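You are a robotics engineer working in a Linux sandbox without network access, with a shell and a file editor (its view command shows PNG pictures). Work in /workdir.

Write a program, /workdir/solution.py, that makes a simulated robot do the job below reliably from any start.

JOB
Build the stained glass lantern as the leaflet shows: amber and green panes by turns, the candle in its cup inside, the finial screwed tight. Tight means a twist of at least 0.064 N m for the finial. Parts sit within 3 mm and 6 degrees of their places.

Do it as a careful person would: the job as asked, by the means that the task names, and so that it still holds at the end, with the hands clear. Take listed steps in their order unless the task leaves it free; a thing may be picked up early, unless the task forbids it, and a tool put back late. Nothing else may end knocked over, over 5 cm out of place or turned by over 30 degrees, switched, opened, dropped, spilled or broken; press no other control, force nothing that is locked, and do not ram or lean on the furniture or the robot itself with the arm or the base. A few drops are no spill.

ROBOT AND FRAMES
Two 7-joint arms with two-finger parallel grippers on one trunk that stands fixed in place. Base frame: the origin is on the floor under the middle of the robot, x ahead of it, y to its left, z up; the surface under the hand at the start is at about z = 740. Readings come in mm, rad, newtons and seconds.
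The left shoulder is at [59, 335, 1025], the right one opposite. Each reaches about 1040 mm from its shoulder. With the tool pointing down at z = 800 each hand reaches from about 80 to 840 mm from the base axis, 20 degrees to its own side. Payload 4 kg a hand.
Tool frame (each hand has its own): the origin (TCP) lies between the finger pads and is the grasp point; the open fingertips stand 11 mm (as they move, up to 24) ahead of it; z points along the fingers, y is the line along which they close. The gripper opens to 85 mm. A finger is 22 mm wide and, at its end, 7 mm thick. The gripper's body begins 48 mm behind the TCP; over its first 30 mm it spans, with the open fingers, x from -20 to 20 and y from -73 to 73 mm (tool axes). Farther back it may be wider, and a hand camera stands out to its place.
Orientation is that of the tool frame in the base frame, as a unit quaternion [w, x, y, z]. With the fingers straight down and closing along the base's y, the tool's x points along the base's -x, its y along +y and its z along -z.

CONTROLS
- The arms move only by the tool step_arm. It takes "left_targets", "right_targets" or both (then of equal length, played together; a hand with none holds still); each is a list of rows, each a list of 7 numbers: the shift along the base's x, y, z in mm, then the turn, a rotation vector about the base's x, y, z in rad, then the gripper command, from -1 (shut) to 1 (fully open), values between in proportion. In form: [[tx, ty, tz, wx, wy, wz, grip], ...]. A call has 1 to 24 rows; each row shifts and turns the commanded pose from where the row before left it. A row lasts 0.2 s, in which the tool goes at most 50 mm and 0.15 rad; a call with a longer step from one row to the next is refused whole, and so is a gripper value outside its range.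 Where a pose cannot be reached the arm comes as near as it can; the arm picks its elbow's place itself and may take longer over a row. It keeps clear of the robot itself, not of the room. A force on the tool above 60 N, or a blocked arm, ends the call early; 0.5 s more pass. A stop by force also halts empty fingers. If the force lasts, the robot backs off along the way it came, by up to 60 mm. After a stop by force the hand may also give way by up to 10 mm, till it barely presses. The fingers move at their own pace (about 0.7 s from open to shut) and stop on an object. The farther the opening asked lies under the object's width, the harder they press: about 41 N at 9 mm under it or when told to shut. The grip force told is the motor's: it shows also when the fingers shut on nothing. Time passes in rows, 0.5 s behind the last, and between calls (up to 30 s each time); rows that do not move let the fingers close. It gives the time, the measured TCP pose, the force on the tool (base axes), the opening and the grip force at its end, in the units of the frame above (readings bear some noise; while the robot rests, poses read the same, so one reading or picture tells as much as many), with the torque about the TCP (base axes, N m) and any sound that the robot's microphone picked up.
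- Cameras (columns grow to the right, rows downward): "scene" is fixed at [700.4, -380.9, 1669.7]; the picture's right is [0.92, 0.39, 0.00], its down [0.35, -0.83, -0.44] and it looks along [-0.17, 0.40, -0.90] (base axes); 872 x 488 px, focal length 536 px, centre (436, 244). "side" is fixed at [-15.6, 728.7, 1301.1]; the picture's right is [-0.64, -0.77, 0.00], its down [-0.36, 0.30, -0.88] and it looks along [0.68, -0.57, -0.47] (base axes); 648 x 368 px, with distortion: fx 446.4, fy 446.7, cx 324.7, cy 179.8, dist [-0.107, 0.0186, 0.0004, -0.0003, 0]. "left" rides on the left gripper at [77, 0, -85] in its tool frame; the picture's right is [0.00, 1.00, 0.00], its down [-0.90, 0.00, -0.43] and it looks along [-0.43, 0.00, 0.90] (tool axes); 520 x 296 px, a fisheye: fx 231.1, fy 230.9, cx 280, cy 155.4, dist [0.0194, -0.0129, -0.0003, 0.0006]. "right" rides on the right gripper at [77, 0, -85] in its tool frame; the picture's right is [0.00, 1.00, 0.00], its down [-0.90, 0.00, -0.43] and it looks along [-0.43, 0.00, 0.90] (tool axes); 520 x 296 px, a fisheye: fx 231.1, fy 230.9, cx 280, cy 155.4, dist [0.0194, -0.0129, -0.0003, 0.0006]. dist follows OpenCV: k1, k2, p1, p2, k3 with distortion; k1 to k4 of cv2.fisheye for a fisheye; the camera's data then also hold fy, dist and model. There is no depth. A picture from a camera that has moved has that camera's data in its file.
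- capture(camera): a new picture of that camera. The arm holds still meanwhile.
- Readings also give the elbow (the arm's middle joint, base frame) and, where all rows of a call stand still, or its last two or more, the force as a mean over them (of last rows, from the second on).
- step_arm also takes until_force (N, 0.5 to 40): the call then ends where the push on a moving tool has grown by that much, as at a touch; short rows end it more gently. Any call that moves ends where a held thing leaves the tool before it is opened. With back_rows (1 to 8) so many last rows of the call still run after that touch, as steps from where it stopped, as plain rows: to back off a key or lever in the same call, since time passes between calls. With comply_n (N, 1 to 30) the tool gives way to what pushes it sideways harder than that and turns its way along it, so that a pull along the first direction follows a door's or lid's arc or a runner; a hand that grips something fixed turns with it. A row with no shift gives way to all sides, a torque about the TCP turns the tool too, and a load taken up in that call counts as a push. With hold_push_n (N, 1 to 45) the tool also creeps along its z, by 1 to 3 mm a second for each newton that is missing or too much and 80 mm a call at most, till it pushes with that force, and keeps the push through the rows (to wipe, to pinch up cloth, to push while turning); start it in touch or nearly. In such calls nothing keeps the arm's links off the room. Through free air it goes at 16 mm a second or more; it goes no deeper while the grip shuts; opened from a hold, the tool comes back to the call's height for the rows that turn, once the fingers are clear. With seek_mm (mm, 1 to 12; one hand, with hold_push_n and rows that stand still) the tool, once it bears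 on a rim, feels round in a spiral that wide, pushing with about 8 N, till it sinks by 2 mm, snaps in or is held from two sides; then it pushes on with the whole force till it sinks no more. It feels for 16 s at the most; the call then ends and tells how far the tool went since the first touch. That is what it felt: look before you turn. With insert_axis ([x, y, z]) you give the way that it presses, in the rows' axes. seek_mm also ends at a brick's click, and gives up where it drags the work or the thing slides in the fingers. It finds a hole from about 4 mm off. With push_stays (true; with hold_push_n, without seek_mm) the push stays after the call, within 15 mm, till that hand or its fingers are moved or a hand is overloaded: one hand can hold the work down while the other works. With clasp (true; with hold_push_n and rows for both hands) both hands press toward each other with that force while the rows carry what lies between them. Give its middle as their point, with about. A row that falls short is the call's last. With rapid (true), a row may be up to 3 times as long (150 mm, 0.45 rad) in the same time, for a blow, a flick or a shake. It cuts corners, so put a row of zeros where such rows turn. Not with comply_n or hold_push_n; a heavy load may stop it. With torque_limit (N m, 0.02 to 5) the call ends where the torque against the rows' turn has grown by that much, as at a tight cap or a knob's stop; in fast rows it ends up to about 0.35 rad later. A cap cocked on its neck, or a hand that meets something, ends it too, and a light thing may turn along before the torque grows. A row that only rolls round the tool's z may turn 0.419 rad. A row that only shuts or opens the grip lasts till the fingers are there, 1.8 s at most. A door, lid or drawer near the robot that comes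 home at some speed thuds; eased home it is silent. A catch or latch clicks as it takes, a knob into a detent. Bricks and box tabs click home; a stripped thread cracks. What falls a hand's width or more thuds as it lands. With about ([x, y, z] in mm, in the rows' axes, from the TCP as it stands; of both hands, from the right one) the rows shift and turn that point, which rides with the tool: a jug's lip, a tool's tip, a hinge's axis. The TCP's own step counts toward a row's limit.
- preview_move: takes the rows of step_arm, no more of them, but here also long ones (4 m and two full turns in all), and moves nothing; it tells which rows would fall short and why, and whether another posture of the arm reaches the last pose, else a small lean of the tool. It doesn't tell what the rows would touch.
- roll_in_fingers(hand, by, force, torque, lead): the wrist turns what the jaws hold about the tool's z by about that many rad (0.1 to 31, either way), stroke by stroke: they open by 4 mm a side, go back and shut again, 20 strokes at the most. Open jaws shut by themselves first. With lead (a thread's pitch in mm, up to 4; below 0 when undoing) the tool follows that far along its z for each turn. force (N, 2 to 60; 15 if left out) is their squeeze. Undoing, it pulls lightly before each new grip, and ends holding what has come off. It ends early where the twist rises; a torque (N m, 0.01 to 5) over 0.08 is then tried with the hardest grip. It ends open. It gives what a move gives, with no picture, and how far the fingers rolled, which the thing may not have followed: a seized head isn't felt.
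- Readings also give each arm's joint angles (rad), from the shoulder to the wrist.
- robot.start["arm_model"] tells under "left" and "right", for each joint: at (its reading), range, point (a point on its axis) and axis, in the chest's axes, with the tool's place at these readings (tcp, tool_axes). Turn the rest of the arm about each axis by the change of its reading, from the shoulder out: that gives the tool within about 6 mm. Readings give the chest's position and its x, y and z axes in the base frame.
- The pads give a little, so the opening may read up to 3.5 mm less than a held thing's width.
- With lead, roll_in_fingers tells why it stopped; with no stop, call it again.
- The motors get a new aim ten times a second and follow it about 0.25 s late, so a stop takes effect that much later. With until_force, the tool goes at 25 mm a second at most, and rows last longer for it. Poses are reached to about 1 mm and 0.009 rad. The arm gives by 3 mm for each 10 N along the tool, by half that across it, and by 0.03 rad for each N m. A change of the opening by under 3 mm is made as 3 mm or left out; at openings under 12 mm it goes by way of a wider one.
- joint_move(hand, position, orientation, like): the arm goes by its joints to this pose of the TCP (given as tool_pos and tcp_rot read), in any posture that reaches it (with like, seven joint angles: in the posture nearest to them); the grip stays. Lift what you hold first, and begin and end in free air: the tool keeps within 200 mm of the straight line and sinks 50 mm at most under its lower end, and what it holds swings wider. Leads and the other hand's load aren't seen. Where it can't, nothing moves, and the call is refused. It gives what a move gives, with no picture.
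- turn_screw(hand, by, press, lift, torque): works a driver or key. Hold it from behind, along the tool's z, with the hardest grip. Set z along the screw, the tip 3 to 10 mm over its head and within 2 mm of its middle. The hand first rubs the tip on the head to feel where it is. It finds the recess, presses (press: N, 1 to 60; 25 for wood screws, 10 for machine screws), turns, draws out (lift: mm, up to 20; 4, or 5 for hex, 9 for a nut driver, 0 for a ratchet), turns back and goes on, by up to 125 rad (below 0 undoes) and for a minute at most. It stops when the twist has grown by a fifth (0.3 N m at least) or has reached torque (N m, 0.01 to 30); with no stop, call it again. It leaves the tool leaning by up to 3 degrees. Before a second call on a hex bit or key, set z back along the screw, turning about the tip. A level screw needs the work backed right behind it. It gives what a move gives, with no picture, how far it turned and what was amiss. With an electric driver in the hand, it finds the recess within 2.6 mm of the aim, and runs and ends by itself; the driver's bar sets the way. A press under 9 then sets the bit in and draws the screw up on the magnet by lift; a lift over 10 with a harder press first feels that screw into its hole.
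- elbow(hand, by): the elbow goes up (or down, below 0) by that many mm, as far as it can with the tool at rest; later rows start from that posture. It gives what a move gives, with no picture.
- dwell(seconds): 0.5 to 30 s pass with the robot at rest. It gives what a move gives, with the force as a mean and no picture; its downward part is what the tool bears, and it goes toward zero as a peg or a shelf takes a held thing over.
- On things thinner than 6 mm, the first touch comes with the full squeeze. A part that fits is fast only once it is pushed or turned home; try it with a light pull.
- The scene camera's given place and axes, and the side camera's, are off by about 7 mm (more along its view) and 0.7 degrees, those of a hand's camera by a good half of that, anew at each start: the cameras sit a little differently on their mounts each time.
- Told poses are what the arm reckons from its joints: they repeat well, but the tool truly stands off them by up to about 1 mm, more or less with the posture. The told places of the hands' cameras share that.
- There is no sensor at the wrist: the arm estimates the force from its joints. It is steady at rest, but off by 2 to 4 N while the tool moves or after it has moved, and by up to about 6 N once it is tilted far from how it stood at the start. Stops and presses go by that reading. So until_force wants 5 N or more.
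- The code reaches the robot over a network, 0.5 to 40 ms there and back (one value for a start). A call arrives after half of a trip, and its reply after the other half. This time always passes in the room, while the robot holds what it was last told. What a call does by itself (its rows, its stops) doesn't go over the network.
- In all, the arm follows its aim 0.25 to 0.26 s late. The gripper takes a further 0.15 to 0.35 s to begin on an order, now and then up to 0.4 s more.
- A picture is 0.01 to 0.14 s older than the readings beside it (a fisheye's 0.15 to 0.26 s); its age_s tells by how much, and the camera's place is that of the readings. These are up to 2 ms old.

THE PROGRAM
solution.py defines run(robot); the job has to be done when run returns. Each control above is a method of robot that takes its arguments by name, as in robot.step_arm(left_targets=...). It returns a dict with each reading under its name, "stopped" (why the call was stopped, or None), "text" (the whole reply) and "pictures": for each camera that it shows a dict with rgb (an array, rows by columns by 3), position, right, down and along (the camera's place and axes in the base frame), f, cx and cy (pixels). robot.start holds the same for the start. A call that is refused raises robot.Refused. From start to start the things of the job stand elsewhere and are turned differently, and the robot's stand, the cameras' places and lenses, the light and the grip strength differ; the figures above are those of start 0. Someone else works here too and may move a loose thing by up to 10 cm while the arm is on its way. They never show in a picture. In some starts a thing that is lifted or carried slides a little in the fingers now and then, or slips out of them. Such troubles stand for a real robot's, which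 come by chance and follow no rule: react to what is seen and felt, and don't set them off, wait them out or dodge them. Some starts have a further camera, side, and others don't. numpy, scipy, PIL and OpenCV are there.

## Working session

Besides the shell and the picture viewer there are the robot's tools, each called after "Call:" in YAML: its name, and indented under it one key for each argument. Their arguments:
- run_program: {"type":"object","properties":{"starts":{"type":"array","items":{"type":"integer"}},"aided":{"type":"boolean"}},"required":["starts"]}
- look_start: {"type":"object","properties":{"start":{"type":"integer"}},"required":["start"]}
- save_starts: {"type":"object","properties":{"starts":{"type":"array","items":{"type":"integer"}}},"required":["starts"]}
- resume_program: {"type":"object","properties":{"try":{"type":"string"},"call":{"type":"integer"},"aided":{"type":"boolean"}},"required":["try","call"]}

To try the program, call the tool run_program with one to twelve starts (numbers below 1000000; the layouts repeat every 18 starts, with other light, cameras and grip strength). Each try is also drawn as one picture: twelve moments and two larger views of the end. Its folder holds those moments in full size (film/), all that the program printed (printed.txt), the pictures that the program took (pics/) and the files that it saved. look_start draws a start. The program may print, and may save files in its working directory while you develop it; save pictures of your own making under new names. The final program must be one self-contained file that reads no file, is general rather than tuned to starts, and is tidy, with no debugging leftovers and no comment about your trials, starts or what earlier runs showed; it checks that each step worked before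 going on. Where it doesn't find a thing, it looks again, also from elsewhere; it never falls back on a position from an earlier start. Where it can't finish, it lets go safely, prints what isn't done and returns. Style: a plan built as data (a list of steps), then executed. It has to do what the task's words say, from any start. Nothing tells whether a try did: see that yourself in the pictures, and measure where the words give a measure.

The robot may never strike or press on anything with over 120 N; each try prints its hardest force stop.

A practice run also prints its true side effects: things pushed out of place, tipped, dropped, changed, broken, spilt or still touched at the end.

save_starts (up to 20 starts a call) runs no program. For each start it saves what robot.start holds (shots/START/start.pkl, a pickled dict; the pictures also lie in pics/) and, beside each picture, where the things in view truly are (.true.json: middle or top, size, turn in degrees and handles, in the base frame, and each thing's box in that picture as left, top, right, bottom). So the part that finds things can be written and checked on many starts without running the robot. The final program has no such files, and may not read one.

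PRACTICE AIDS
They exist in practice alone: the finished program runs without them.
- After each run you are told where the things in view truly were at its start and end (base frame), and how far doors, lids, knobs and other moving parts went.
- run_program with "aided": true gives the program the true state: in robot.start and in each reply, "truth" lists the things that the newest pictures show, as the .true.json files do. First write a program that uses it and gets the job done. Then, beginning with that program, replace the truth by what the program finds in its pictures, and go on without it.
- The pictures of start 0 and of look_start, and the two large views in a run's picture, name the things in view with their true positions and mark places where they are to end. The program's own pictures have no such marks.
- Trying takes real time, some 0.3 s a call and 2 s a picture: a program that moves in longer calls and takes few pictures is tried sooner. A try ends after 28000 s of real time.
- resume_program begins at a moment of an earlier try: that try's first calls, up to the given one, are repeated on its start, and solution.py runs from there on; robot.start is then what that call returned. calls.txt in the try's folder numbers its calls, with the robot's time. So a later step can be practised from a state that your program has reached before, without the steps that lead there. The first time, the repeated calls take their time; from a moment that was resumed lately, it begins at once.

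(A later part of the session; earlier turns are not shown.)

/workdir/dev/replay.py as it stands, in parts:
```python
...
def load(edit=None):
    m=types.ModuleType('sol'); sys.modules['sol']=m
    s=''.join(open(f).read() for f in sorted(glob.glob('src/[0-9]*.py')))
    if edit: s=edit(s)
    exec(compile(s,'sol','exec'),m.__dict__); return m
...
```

```bash
cd /workdir && awk '/== fit_pane green 1/{c++} c==1' runs/029_start1029/notes.txt | cut -c1-330 | head -40; awk '/== fetch_frame/{c++} c==1' runs/029_start1029/notes.txt | cut -c1-200 | head -16
```

```text
== fit_pane green 1 t 240.9
   elbow right 250.9 [238.8, -376.9, 1403.0]
[33] t=255 call=212 right grasp<take<pick<fit_pane w=71.9 [642.3, -232.2, 903.7]
   fit rack on_table OK [0.88] moved [0.1, 1.2, -0.0] err [-0.8, 0.7, -0.0] tilt 0/0.0
   fit green in_slot OK [0.83, 0.82, 0.82] moved [0.6, -0.2, -0.0] err [0.1, 0.2, -0.0] tilt 2/1.6
[34] t=262 call=219 right grasp<take<pick<fit_pane w=56.1 [645.9, -232.6, 850.5]
   fit green in_slot OK [0.81, 0.8, 0.81] moved [0.3, 0.6, -0.0] err [0.6, 0.5, -0.0] tilt 2/1.9
   elbow right 265.5 [364.9, -355.1, 1314.0]
   >> preview_move 265.5 can_pass<insert<fit_pane ['right hand would fall short: row 3, 4, 5, 6 (row 3: joint 1 at its end (1 is at the shoulder); short by 74.0 mm and 0.942 rad; another posture of the arm reaches the last pose)']
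   >> preview_move 265.5 can_pass<insert<fit_pane ['right hand would fall short: row 1, 2, 3 (row 1: joint 1 at its end (1 is at the shoulder); short by 164.0 mm and 0.454 rad; another posture of the arm reaches the last pose)']
SETBACK the right hand does not reach the green pane's seat
== recover t 265.5
== fetch_frame t 128.4
[18] t=133 call=110 left grasp<fetch_frame w=35.6 [615.7, 33.9, 904.2]
   fit frame on_table OK [0.92] moved [0.3, -0.4, 0.0] err [1.1, -0.0, 0.5] tilt 0/0.0
[19] t=139 call=115 left grasp<fetch_frame w=14.9 [614.9, 32.4, 854.2]
   fit frame on_table OK [0.9] moved [0.3, 0.1, -0.0] err [1.0, 0.1, 0.5] tilt 0/0.0
[20] t=152 call=126 left fetch_frame w=36.0 [507.7, -20.3, 903.5]
   fit frame on_table OK [0.88] moved [4.8, -3.6, 0.0] err [0.5, -0.0, 0.5] tilt 0/0.0
== fit_pane amber 0 t 151.8
[21] t=156 call=131 left grasp<take<pick<fit_pane w=71.9 [510.8, 246.4, 904.9]
   fit rack on_table OK [0.95] moved [-0.3, -0.7, 0.0] err [-0.1, -0.3, 0.0] tilt 0/0.0
   fit amber in_slot OK [0.82, 0.8, 0.82] moved [0.5, 0.5, -0.0] err [-0.3, 1.0, -0.0] tilt 2/1.5
[22] t=162 call=136 left grasp<take<pick<fit_pane w=56.1 [513.7, 247.3, 850.0]
   fit amber in_slot OK [0.79, 0.78, 0.79] moved [-0.1, 0.2, -0.0] err [-0.1, 0.7, -0.0] tilt 2/1.5
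[23] t=167 call=142 left look_at_load<insert<fit_pane w=56.1 [609.4, 48.5, 980.8]
   fit amber in_hand OK [0.93, 0.92, 0.56, 0.53] moved [0.3, 0.4, 1.1] err [-0.1, 0.5, 0.8] tilt 1/0.3
   fit frame on_table OK [0.82] moved [-0.4, 0.1, -0.0] err [0.1, 0.1, 0.5] tilt 0/0.0
```

View /workdir/runs/029_start1042/film.png

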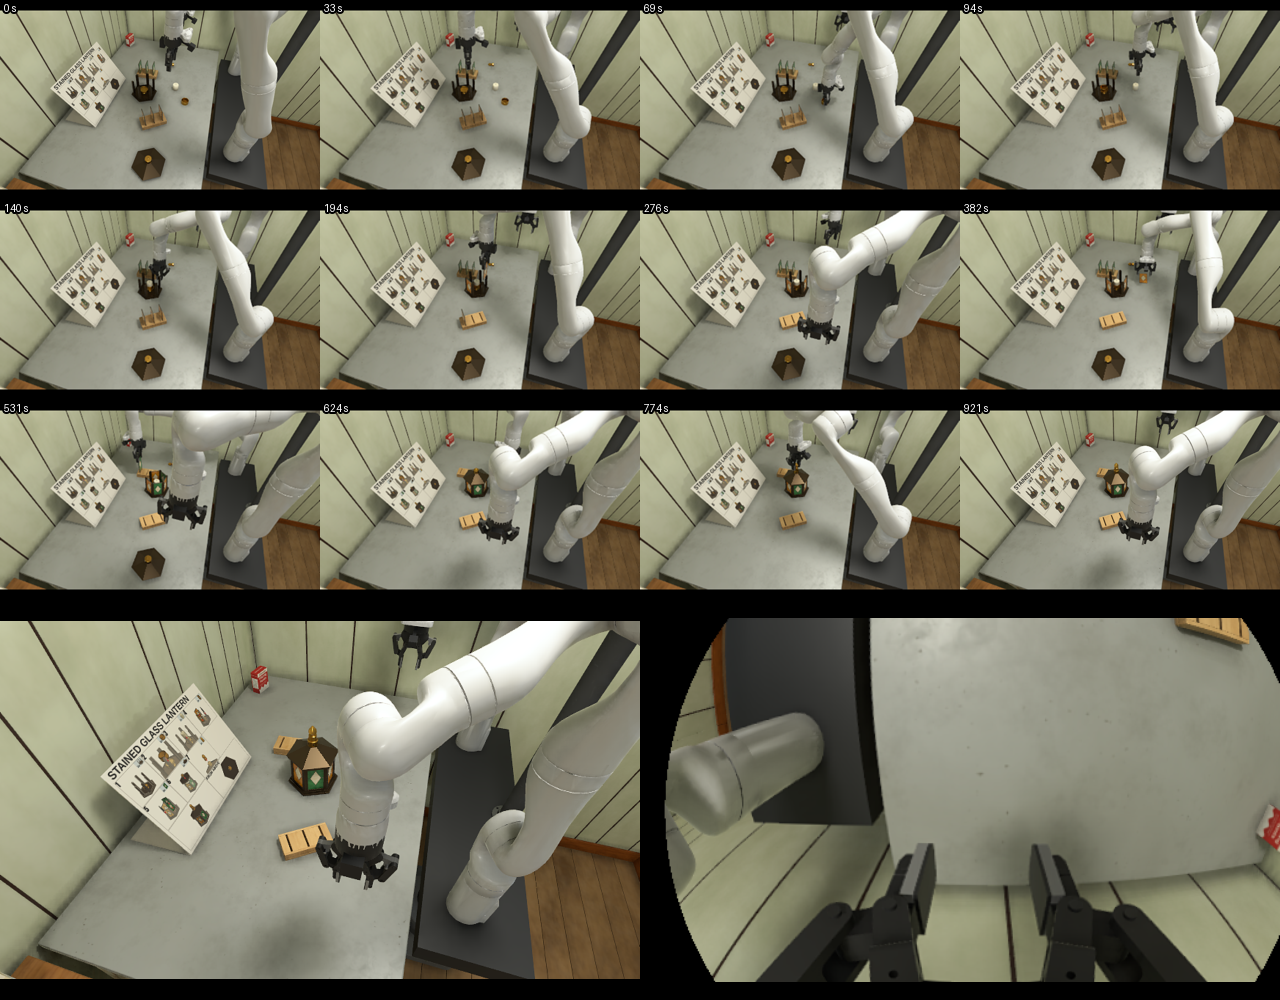

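```bash
cd /workdir && ls runs/029_start1029; sed -n 200,228p runs/029_start1029/calls.txt | cut -c1-250; python - <<'EOF'
import pickle,numpy as np
np.set_printoptions(precision=3,suppress=True,linewidth=200)
s=pickle.load(open('shots/1029/start.pkl','rb'))
for side in('left','right'):
    m=s['arm_model'][side]
    for k in m: print(side,k,np.array(m[k]).tolist())
    print(s[side+'_joint angles'])
EOF
grep -n "elbow" runs/029_start1029/notes.txt | head -30
```

```text
calls.txt
film
film.png
log.pkl
notes.txt
pics
printed.txt
solution.py
200 239.1 s step_arm
201 240.2 s step_arm
202 240.9 s step_arm
203 240.9 s capture
204 246.5 s step_arm
205 247.2 s step_arm
206 247.2 s preview_move
207 249.5 s step_arm
208 250.9 s elbow
209 252.2 s step_arm
210 254.0 s step_arm
211 254.7 s step_arm
212 254.7 s capture
213 255.5 s step_arm
214 256.2 s step_arm
215 256.9 s step_arm
216 259.8 s step_arm
217 261.1 s step_arm
218 261.8 s step_arm
219 261.8 s capture
220 263.2 s step_arm
221 264.5 s step_arm
222 265.5 s elbow
223 265.5 s preview_move
224 265.5 s preview_move
225 266.2 s step_arm
226 266.9 s step_arm
227 267.6 s step_arm
228 268.7 s elbow
left at [-0.04817, 0.54768, -0.71977, 1.28055, 0.35395, 1.4392, 2.49966]
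left range [[-3.05433, 3.05433], [-2.19911, 2.19911], [-3.05433, 3.05433], [0.03491, 2.53073], [-3.05433, 3.05433], [-2.04204, 2.04204], [-3.05433, 3.05433]]
left point [[60.0, 330.0, -128.4], [59.7, 335.4, 0.0], [168.9, 347.0, 179.6], [274.9, 347.3, 361.4], [437.0, 218.5, 336.3], [521.0, 155.5, 322.5], [521.0, 155.3, 155.0]]
left axis [[0.0, 0.0, -1.0], [-0.0482, 0.9988, 0.0], [0.5201, 0.0251, 0.8537], [0.5259, 0.7782, -0.3433], [0.7937, -0.5941, -0.1308], [0.5993, 0.8005, 0.0004], [0.0005, 0.0001, -1.0]]
left slides [False, False, False, False, False, False, False]
left tcp [521.0, 155.3, 13.0]
left tool_axes [[-1.0, 0.0007, -0.0005], [0.0007, 1.0, 0.0001], [0.0005, 0.0001, -1.0]]
[-0.049, 0.548, -0.719, 1.281, 0.354, 1.44, 2.499]
right at [2.09579, -0.60598, 1.39888, 1.56207, 0.60179, 1.67639, 2.47819]
right range [[-3.05433, 3.05433], [-2.19911, 2.19911], [-3.05433, 3.05433], [0.03491, 2.53073], [-3.05433, 3.05433], [-2.04204, 2.04204], [-3.05433, 3.05433]]
right point [[60.0, -330.0, -128.4], [64.7, -327.3, 0.0], [130.2, -427.8, 172.9], [186.8, -527.6, 349.4], [346.8, -396.3, 374.8], [429.8, -331.4, 385.9], [429.8, -331.6, 218.4]]
right axis [[0.0, 0.0, 1.0], [-0.8653, -0.5012, 0.0], [-0.2855, 0.4929, -0.8219], [-0.5539, 0.615, 0.5612], [-0.7845, -0.6112, -0.1047], [-0.6144, 0.789, -0.0021], [-0.0008, 0.0021, 1.0]]
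right slides [False, False, False, False, False, False, False]
right tcp [429.9, -331.9, 76.4]
right tool_axes [[-1.0, 0.0018, -0.0008], [0.0018, 1.0, -0.0021], [0.0008, -0.0021, -1.0]]
[2.096, -0.606, 1.398, 1.562, 0.602, 1.676, 2.478]
2:   elbow left 1.7 [245.0, 296.0, 1401.1]
3:   elbow right 7.0 [120.0, -376.0, 1439.0]
5:   elbow right 11.0 [359.0, -341.0, 1321.0]
6:   elbow right 16.2 [252.8, -328.0, 1398.9]
9:   elbow right 27.2 [216.1, -365.0, 1414.1]
10:   elbow right 30.1 [247.1, -359.0, 1401.0]
12:   elbow right 33.5 [280.9, -353.0, 1382.9]
89:   elbow left 221.7 [306.2, 351.9, 1365.0]
97:   elbow right 250.9 [238.8, -376.9, 1403.0]
103:   elbow right 265.5 [364.9, -355.1, 1314.0]
109:   elbow right 268.7 [360.0, -341.0, 1320.1]
115:   elbow right 270.9 [360.0, -341.0, 1320.1]
121:   elbow right 273.1 [360.0, -341.0, 1320.1]
122:   elbow right 273.9 [360.0, -341.0, 1320.1]
128:   elbow right 297.4 [374.0, -356.0, 1304.1]
129:   elbow right 298.4 [369.0, -337.2, 1311.0]
130:   elbow right 303.7 [369.0, -347.0, 1310.0]
131:   elbow right 308.3 [368.0, -349.0, 1311.0]
137:   elbow right 322.0 [374.2, -353.0, 1304.9]
143:   elbow right 324.5 [369.0, -339.0, 1311.1]
149:   elbow right 326.7 [369.0, -340.0, 1311.0]
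155:   elbow right 328.9 [369.0, -340.0, 1311.0]
156:   elbow right 329.7 [369.0, -340.0, 1311.0]
162:   elbow right 353.3 [374.9, -355.0, 1302.9]
163:   elbow right 354.3 [371.0, -338.1, 1309.0]
164:   elbow right 359.6 [368.0, -347.0, 1311.1]
165:   elbow right 364.1 [367.2, -349.9, 1311.9]
171:   elbow right 376.5 [349.0, -338.2, 1331.0]
177:   elbow right 378.8 [349.0, -338.2, 1331.0]
183:   elbow right 381.0 [349.0, -338.2, 1331.0]
```

View /workdir/runs/029_start1029/film.png

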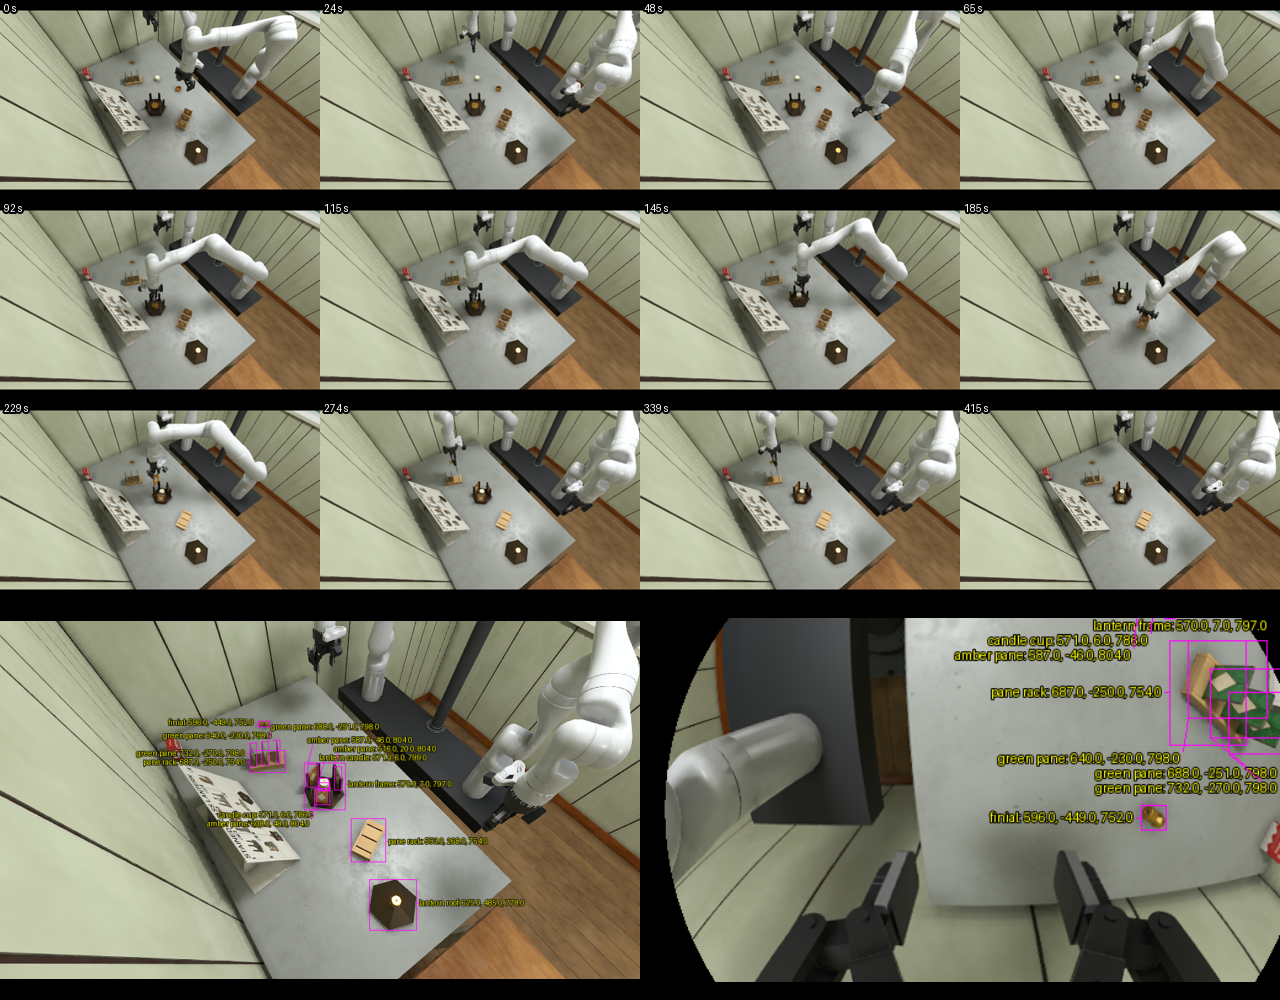

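```bash
cd /workdir && python - <<'EOF'
import pickle,glob,numpy as np
np.set_printoptions(precision=2,suppress=True,linewidth=200)
J={'left':[],'right':[]};N=[];P={'left':[],'right':[]};E={'left':[],'right':[]}
for d in sorted(glob.glob('shots/*'),key=lambda d:int(d.split('/')[1])):
    s=pickle.load(open(d+'/start.pkl','rb')); N.append(int(d.split('/')[1]))
    for k in J: J[k].append(s[k+'_joint angles']); P[k].append(s[k+'_tool_pos']); E[k].append(s[k+'_elbow'])
for k in J:
    A=np.array(J[k]); print(k,'\n',np.percentile(A,[0,5,50,95,100],axis=0)); print(np.percentile(P[k],[0,50,100],axis=0)); print(np.percentile(E[k],[0,50,100],axis=0))
    for n,a,p,e in zip(N,A,P[k],E[k]):
        if a[1]<0 or a[5]<0 or abs(a[0])>1.2 or abs(a[2])>1.8 or abs(a[4])>1.2 or a[6]<1.5: print(n,n%18,a,p,e)
EOF
```

```text
left 
 [[-0.81  0.09 -1.58  0.96 -0.17  1.25 -2.4 ]
 [-0.57  0.24 -1.1   1.24 -0.01  1.29 -2.37]
 [-0.06  0.41 -0.57  1.41  0.23  1.41  2.49]
 [ 0.3   0.61  0.14  1.55  0.55  1.51  2.69]
 [ 0.36  0.68  0.41  1.72  0.68  1.6   2.89]]
[[ 310.6    69.9   994.7 ]
 [ 453.45  161.3  1049.1 ]
 [ 538.8   646.3  1102.4 ]]
[[  88.1   263.   1356.1 ]
 [ 217.35  346.55 1412.  ]
 [ 299.9   525.2  1444.1 ]]
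8 8 [-0.67  0.1   0.09  1.7  -0.01  1.35 -2.39] [317.4, 564.3, 1064.4] [89.2, 359.9, 1444.1]
11 11 [-0.39  0.41  0.41  1.37 -0.17  1.39 -2.34] [437.3, 616.3, 1044.1] [214.8, 400.2, 1409.8]
1001 11 [-0.5   0.42  0.23  1.45 -0.1   1.28 -2.4 ] [436.9, 615.9, 1007.5] [210.1, 418.0, 1408.2]
1034 8 [-0.6   0.09  0.15  1.68 -0.01  1.37 -2.38] [317.5, 564.5, 1070.4] [90.1, 357.1, 1443.9]
1037 11 [-0.47  0.43  0.27  1.47 -0.12  1.26 -2.38] [436.0, 616.1, 1001.0] [214.1, 415.1, 1407.0]
1040 14 [-0.72  0.1   0.06  1.72 -0.01  1.33 -2.37] [310.6, 570.6, 1057.7] [88.1, 362.0, 1443.1]
1052 8 [-0.56  0.43  0.27  1.48 -0.12  1.25 -2.29] [409.0, 646.3, 997.0] [205.8, 427.9, 1407.2]
1070 8 [-0.62  0.09  0.14  1.67 -0.01  1.39 -2.38] [316.5, 564.4, 1077.0] [88.1, 355.9, 1443.9]
right 
 [[-0.85 -0.61 -1.51  1.29 -0.63  1.28 -2.72]
 [-0.78  0.27 -1.48  1.37  0.08  1.32  1.62]
 [-0.51  0.55 -1.15  1.49  0.5   1.45  2.48]
 [ 0.48  0.65  0.92  1.6   0.62  1.6   2.62]
 [ 2.1   0.7   1.43  1.67  0.68  1.68  2.66]]
[[ 402.7  -411.7   994.4 ]
 [ 473.3  -254.05 1056.45]
 [ 569.7   -90.2  1102.8 ]]
[[ 139.9  -528.1  1341.7 ]
 [ 232.45 -436.5  1386.5 ]
 [ 315.9  -181.   1435.9 ]]
3 3 [ 0.42  0.7   1.14  1.29 -0.63  1.52 -2.49] [569.7, -411.7, 1012.2] [315.9, -227.2, 1341.7]
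1013 5 [ 0.5   0.38  0.98  1.49 -0.31  1.44 -2.65] [481.1, -402.5, 1061.7] [204.2, -260.9, 1414.1]
1029 3 [ 2.1  -0.61  1.4   1.56  0.6   1.68  2.48] [429.8, -331.9, 1101.2] [187.0, -528.1, 1374.0]
1046 2 [ 0.5   0.44  0.91  1.56 -0.36  1.31 -2.69] [501.8, -376.8, 1012.3] [225.9, -249.0, 1402.9]
1064 2 [ 0.48  0.57  0.9   1.38 -0.45  1.39 -2.72] [554.5, -349.6, 1008.5] [269.0, -230.1, 1376.0]
1065 3 [ 2.08 -0.58  1.43  1.57  0.58  1.64  2.51] [430.5, -332.3, 1096.9] [180.0, -521.0, 1380.2]
1067 5 [ 0.71  0.6   1.36  1.67 -0.6   1.37 -2.4 ] [480.0, -386.2, 994.4] [250.2, -181.0, 1369.0]
```

```bash
cd /workdir && for s in 79 15; do awk '/== fetch_frame/{c++} /== fit_pane/{exit} c>=1' runs/029_start$s/notes.txt | cut -c1-250; echo; done; grep -h -c "fetch_frame | something" runs/02[0-4]*/printed.txt | tr '\n' ' '
```

```text
== fetch_frame t 126.5
[18] t=133 call=105 left grasp<fetch_frame w=35.2 [631.8, 128.6, 903.8]
   fit frame on_table OK [0.9] moved [-0.2, 0.3, 0.0] err [-0.1, -0.1, 0.5] tilt 0/0.0
[19] t=138 call=110 left grasp<fetch_frame w=14.8 [631.0, 127.9, 854.7]
   fit frame on_table OK [0.85] moved [0.6, -0.2, -0.0] err [0.2, -0.1, 0.5] tilt 0/0.0
SETBACK something slipped out of the left hand
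== recover t 149.4
== fetch_frame t 154.7
[20] t=159 call=127 left grasp<fetch_frame w=35.2 [527.2, -5.8, 904.2]
   fit frame on_table FAIL [0.07] moved [0.0, 0.0, 0.0] err [-15.9, -33.9, 0.5] tilt 0/0.0
[21] t=159 call=129 left views_of<find<locate<grasp w=35.2 [527.2, -5.8, 904.1]
   fit frame on_table OK [0.82, 0.83, 0.1] moved [16.1, 34.0, 0.0] err [0.2, 0.1, 0.5] tilt 0/0.0
SETBACK the frame was not seen where it was expected
== recover t 159.4
== fetch_frame t 160.9
   elbow left 162.3 [321.1, 201.8, 1329.0]
   elbow left 163.6 [298.1, 173.0, 1334.1]
[22] t=166 call=138 left grasp<fetch_frame w=35.2 [558.6, 18.6, 904.1]
   fit frame on_table OK [0.93] moved [0.1, -0.3, 0.0] err [0.3, -0.2, 0.5] tilt 0/0.0
[23] t=173 call=145 left grasp<fetch_frame w=14.8 [558.5, 18.2, 853.5]
   fit frame on_table OK [0.92] moved [0.2, -0.4, 0.0] err [0.4, -0.2, 0.5] tilt 0/0.0
[24] t=182 call=153 left fetch_frame w=35.6 [507.1, -26.6, 903.7]
   fit frame on_table OK [0.9] moved [0.2, -0.1, -0.0] err [0.9, 0.1, 0.5] tilt 0/0.0

== fetch_frame t 147.2
[21] t=152 call=121 left grasp<fetch_frame w=35.7 [623.5, 51.8, 903.8]
   fit frame on_table OK [0.86] moved [0.1, 0.4, -0.0] err [-1.5, 0.3, 0.5] tilt 0/0.0
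[22] t=158 call=126 left grasp<fetch_frame w=14.7 [623.6, 50.9, 854.6]
   fit frame on_table OK [0.83] moved [-0.6, 0.0, -0.0] err [-0.5, 0.1, 0.5] tilt 0/0.0
SETBACK something slipped out of the left hand
== recover t 165.4
== fetch_frame t 170.0
[23] t=180 call=142 right grasp<fetch_frame w=35.3 [538.5, -11.4, 903.8]
   fit frame on_table FAIL [0.13] moved [0.0, 0.0, 0.0] err [-15.9, -22.7, 0.5] tilt 0/0.0
[24] t=180 call=144 right views_of<find<locate<grasp w=35.3 [538.5, -11.4, 903.8]
   fit frame on_table OK [0.94, 0.13] moved [14.3, 22.6, -0.0] err [-1.6, -0.1, 0.5] tilt 0/0.0
SETBACK the frame was not seen where it was expected
== recover t 180.4
== fetch_frame t 182.7
   elbow right 184.2 [319.9, -203.1, 1329.9]
[25] t=194 call=155 left grasp<fetch_frame w=35.7 [553.5, 9.0, 903.1]
   fit frame on_table OK [0.87] moved [0.5, 0.6, -0.0] err [-1.1, 0.5, 0.5] tilt 0/0.0
[26] t=202 call=162 left grasp<fetch_frame w=14.7 [554.4, 9.6, 855.0]
   fit frame on_table OK [0.85] moved [-0.5, 0.3, 0.0] err [-1.4, 0.7, 0.5] tilt 0/0.0
[27] t=210 call=170 left fetch_frame w=35.7 [494.9, -15.5, 903.9]
   fit frame on_table OK [0.89] moved [1.1, -0.7, 0.0] err [-0.1, 0.6, 0.5] tilt 0/0.0

1 0 0 0 0 0 0 0 0 0 0 0 0 0 0 0 0 0 0 0 0 1 0 0 0 0 
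```

```bash
cd /workdir && sed -n '/^\[51\]/,/^\[60\]/p' runs/029_start94/notes.txt | cut -c1-220; echo; sed -n '/^\[29\]/,/^\[50\]/p' runs/029_start1042/notes.txt | cut -c1-200
```

```text
[51] t=362 call=307 right grasp<take<pick<fit_pane w=72.0 [569.2, -95.4, 904.4]
   fit rack on_table OK [0.95] moved [-0.4, 0.0, -0.0] err [0.1, -0.6, 0.0] tilt 0/0.0
   fit green in_slot OK [0.89, 0.88, 0.89] moved [0.1, -0.1, -0.0] err [0.7, -0.4, -0.1] tilt 2/1.9
[52] t=369 call=314 right grasp<take<pick<fit_pane w=56.0 [572.6, -95.8, 849.4]
   fit green in_slot OK [0.97, 0.43, 0.97] moved [0.1, -0.1, -0.0] err [1.0, -0.3, -0.1] tilt 2/2.0
SETBACK something slipped out of the right hand
== recover t 370.0
[53] t=374 call=321 right views_of<find<track_down<recover w=68.0 [573.5, -96.2, 912.6]
   fit green in_slot OK [0.52, 0.51, 0.53] moved [-1.0, 3.0, -0.0] err [0.3, -8.4, -5.1] tilt 15/1.3
== fit_pane green 5 t 374.3
[54] t=378 call=326 right grasp<take<pick<fit_pane w=72.0 [570.0, -93.2, 904.0]
   fit rack on_table OK [0.95] moved [-0.3, -0.0, 0.0] err [-0.2, -0.7, 0.0] tilt 0/0.0
   fit green in_slot OK [0.56, 0.52, 0.53] moved [-1.0, 2.7, -0.0] err [-1.0, -5.4, -5.1] tilt 15/1.4
SETBACK the fingers met something at the green pane
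== recover t 383.6
== fit_pane green 5 t 385.9
[55] t=388 call=338 right grasp<take<pick<fit_pane w=72.0 [569.8, -89.9, 904.4]
   fit rack on_table OK [0.92] moved [0.3, 0.1, -0.0] err [0.2, -0.6, 0.0] tilt 0/0.0
   fit green in_slot OK [0.68, 0.56, 0.95] moved [1.2, -5.1, 0.1] err [1.0, -0.2, -0.1] tilt 4/4.2
[56] t=395 call=345 right grasp<take<pick<fit_pane w=56.0 [575.8, -94.0, 849.7]
   fit green in_slot OK [0.98, 0.5, 0.98] moved [0.1, -0.4, 0.0] err [1.3, -0.2, -0.2] tilt 4/4.6
[57] t=402 call=351 right look_at_load<insert<fit_pane w=56.0 [575.9, 20.6, 980.6]
   fit green in_hand OK [0.94, 0.93, 0.67, 0.6] moved [0.3, 1.2, -1.3] err [1.1, 1.1, -1.7] tilt 0/0.2
   fit frame on_table OK [0.79] moved [0.3, 1.7, -0.0] err [0.8, 0.7, 0.5] tilt 0/0.0
[58] t=413 call=359 right views_of<confirm<fit_pane w=64.0 [575.4, 20.3, 906.1]
   fit frame on_table OK [0.8] moved [0.3, 0.1, -0.0] err [1.1, 0.8, 0.5] tilt 0/0.0
   fit green in_seat OK [0.73, 0.73, 0.73] moved [0.3, 0.0, 0.6] err [0.8, 0.8, 0.6] tilt 0/0.8
== fit_roof t 413.1
[59] t=428 call=368 left grasp<take<pick<fit_roof w=53.2 [630.9, 553.6, 904.2]
   fit roof on_table OK [0.97] moved [-1.3, 0.4, -0.0] err [0.3, 0.3, -0.0] tilt 0/0.0
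[60] t=430 call=371 left grasp<take<pick<fit_roof w=53.2 [629.7, 555.1, 853.8]

[29] t=209 call=169 left grasp<take<pick<fit_pane w=72.0 [537.2, 292.9, 904.7]
   fit rack on_table OK [1.0] moved [-0.1, 0.2, -0.0] err [0.9, 1.0, -0.0] tilt 0/0.0
   fit amber in_slot OK [0.7, 0.72, 0.71] moved [0.2, 0.1, -0.0] err [0.2, 0.9, -0.0] tilt 2/1.6
[30] t=216 call=176 left grasp<take<pick<fit_pane w=56.1 [539.0, 294.7, 848.9]
   fit amber in_slot OK [0.77, 0.77, 0.77] moved [0.0, 0.3, -0.0] err [0.4, 0.7, -0.0] tilt 2/1.5
SETBACK something slipped out of the left hand
== recover t 227.0
   >> step_arm 227.7 rest<recover ['heard: thud']
[31] t=231 call=186 left views_of<find<track_down<recover w=68.0 [574.9, -38.3, 1009.4]
   fit frame on_table OK [0.81] moved [1.3, 0.4, 0.0] err [1.4, 0.1, 0.5] tilt 0/0.0
   fit amber in_seat FAIL [0.28, 0.29, 0.26] moved [0.0, 0.0, 0.0] err [-7.1, -96.8, -0.0] tilt 0/0.0
   fit amber in_slot FAIL [0.0, 0.0, 0.0] moved [0.0, 0.0, 0.0] err [-46.6, 234.7, -6.0] tilt 0/1.5
[32] t=243 call=191 right look_from<views_of<find<track_down w=85.3 [540.5, -56.9, 999.7]
   fit frame on_table OK [0.83] moved [-0.5, 0.2, -0.0] err [0.9, 0.2, 0.5] tilt 0/0.0
   fit amber in_seat FAIL [0.16, 0.14, 0.15] moved [0.0, 0.0, 0.0] err [-7.4, -96.5, -0.0] tilt 0/0.0
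   fit amber in_slot FAIL [0.08, 0.09, 0.08] moved [0.0, 0.0, 0.0] err [-46.6, 234.7, -6.0] tilt 0/1.5
[33] t=249 call=194 right look_from<views_of<find<track_down w=85.3 [541.0, -57.0, 999.3]
   fit frame on_table OK [0.8] moved [0.0, 0.6, -0.0] err [0.9, 0.8, 0.5] tilt 0/0.0
   fit amber in_seat FAIL [0.14, 0.12, 0.14] moved [0.0, 0.0, 0.0] err [-7.3, -95.9, -0.0] tilt 0/0.0
   fit amber in_slot FAIL [0.08, 0.09, 0.08] moved [0.0, 0.0, 0.0] err [-46.6, 234.7, -6.0] tilt 0/1.5
   elbow right 251.3 [286.0, -230.0, 1365.0]
[34] t=255 call=198 right look_from<views_of<find<track_down w=85.3 [540.9, -58.2, 999.8]
   fit frame on_table OK [0.81] moved [0.0, 0.1, -0.0] err [1.0, 0.9, 0.5] tilt 0/0.0
   fit amber in_seat FAIL [0.12, 0.11, 0.14] moved [0.0, 0.0, 0.0] err [-7.4, -95.9, -0.0] tilt 0/0.0
   fit amber in_slot FAIL [0.15, 0.15, 0.15] moved [0.0, 0.0, 0.0] err [-46.6, 234.7, -6.0] tilt 0/1.5
   fit amber on_table FAIL [0.34, 0.31, 0.19, 0.23, 0.19, 0.24, 0.29, 0.16] moved [0.0, 0.0, 0.0] err [-9.0, -96.5, -14.0] tilt 0/0.0
   fit amber anyhow FAIL [0.27, 0.51, 0.5, 0.48] moved [0.0, 0.0, 0.0] err [-9.0, -96.5, -14.0] tilt 0/0.0
[35] t=262 call=201 right look_from<find<track_down<recover w=85.3 [560.5, -100.0, 1039.6]
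   fit frame on_table OK [0.81] moved [0.0, -0.0, 0.0] err [1.0, 0.9, 0.5] tilt 0/0.0
   fit amber in_seat FAIL [0.12, 0.11, 0.14] moved [0.0, 0.0, 0.0] err [-7.4, -95.9, -0.0] tilt 0/0.0
   fit amber in_slot FAIL [0.15, 0.15, 0.15] moved [0.0, 0.0, 0.0] err [-46.6, 234.7, -6.0] tilt 0/1.5
   fit amber on_table OK [0.87, 0.56, 0.33, 0.24, 0.25, 0.45, 0.36, 0.35, 0.56, 0.18, 0.34, 0.27, 0.3, 0.16, 0.19] moved [-76.9, -170.3, 2.0] err [1.6, 2.1, -0.0] tilt 90/90.0
   fit amber anyhow FAIL [0.9, 0.9, 0.48, 0.45] moved [0.0, 0.0, 0.0] err [1.6, 2.1, -0.0] tilt 90/90.0
== fit_pane amber 4 t 267.2
[36] t=282 call=214 right grasp<take<turn_up<pick w=72.5 [462.7, -267.3, 905.5]
   fit amber on_table OK [0.83] moved [-0.6, -0.2, -0.0] err [1.2, 1.7, -0.0] tilt 90/90.0
[37] t=285 call=218 right grasp<take<turn_up<pick w=72.5 [461.4, -267.9, 803.7]
   fit amber on_table OK [0.74] moved [-0.4, -0.4, -0.0] err [0.5, 1.5, -0.0] tilt 90/90.0
[38] t=292 call=225 right grasp<take<turn_up<pick w=56.1 [460.5, -268.7, 760.2]
   fit amber on_table OK [0.79] moved [0.1, 0.1, -0.0] err [-0.2, 1.2, -0.0] tilt 90/90.0
[39] t=301 call=234 right look_at_load<set_down<carry_to<put_aside w=56.1 [430.4, -179.0, 904.5]
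   fit amber in_hand OK [0.79, 0.8, 0.92, 0.71] moved [0.5, -0.1, -3.7] err [-0.7, 0.0, -3.8] tilt 93/91.7
   lower short -3.2
[40] t=324 call=252 right grasp<take<turn_up<pick w=72.0 [409.2, -181.1, 903.5]
   fit amber on_table OK [0.77] moved [2.2, 2.3, -0.0] err [1.2, 1.6, 0.0] tilt 90/90.0
[41] t=327 call=255 right grasp<take<turn_up<pick w=72.0 [412.6, -178.9, 803.9]
   fit amber on_table OK [0.74] moved [-0.2, 0.6, -0.0] err [1.0, 1.7, 0.0] tilt 90/90.0
[42] t=333 call=260 right grasp<take<turn_up<pick w=56.1 [412.5, -178.2, 759.9]
   fit amber on_table OK [0.74] moved [-0.7, 1.7, -0.0] err [0.3, 2.1, -0.0] tilt 90/90.0
   elbow right 336.5 [213.0, -311.9, 1415.9]
   >> step_arm 340.8 move<travel<carry_to<put_aside ['heard: thud']
SETBACK something slipped out of the right hand
== recover t 340.8
[43] t=345 call=273 right views_of<find<track_down<recover w=68.0 [410.6, -178.5, 934.0]
   fit amber on_table FAIL [0.28] moved [0.0, 0.0, 0.0] err [6.3, -26.9, -0.0] tilt 90/90.0
[44] t=352 call=279 right look_from<views_of<find<track_down w=68.0 [405.7, -179.7, 1000.4]
   fit amber on_table FAIL [0.27] moved [0.0, 0.0, 0.0] err [6.3, -26.9, -0.0] tilt 90/90.0
[45] t=360 call=286 right look_from<views_of<find<track_down w=68.0 [405.0, -182.7, 1000.6]
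   fit amber on_table FAIL [0.24] moved [0.0, 0.0, 0.0] err [6.3, -26.9, -0.0] tilt 90/90.0
[46] t=365 call=291 right look_from<views_of<find<track_down w=68.0 [405.4, -181.2, 999.6]
   fit amber on_table FAIL [0.24] moved [0.0, 0.0, 0.0] err [6.3, -26.9, -0.0] tilt 90/90.0
   fit amber on_table OK [0.87, 0.59, 0.36, 0.37, 0.28, 0.28, 0.28, 0.35, 0.29, 0.29, 0.29, 0.24, 0.21, 0.23] moved [-16.6, 77.6, 2.0] err [1.1, 1.1, -0.0] tilt 90/90.0
   fit amber anyhow FAIL [0.9, 0.46, 0.4, 0.46] moved [0.0, 0.0, 0.0] err [1.1, 1.1, -0.0] tilt 90/90.0
== fit_pane amber 4 t 365.4
[47] t=380 call=298 left grasp<take<turn_up<pick w=72.0 [402.6, -128.8, 904.3]
   fit amber on_table OK [0.83] moved [0.0, -1.5, -0.0] err [1.2, -0.4, -0.0] tilt 90/90.0
[48] t=383 call=301 left grasp<take<turn_up<pick w=72.0 [401.9, -130.2, 803.8]
   fit amber on_table OK [0.73] moved [0.2, -0.5, -0.0] err [1.4, -0.9, -0.0] tilt 90/90.0
[49] t=388 call=306 left grasp<take<turn_up<pick w=56.1 [402.6, -131.3, 760.3]
   fit amber on_table OK [0.74] moved [0.7, -0.3, -0.0] err [1.6, -0.1, -0.0] tilt 90/90.0
[50] t=404 call=316 right grasp<turn_up<pick<fit_pane w=72.0 [451.6, -18.4, 1110.2]
```

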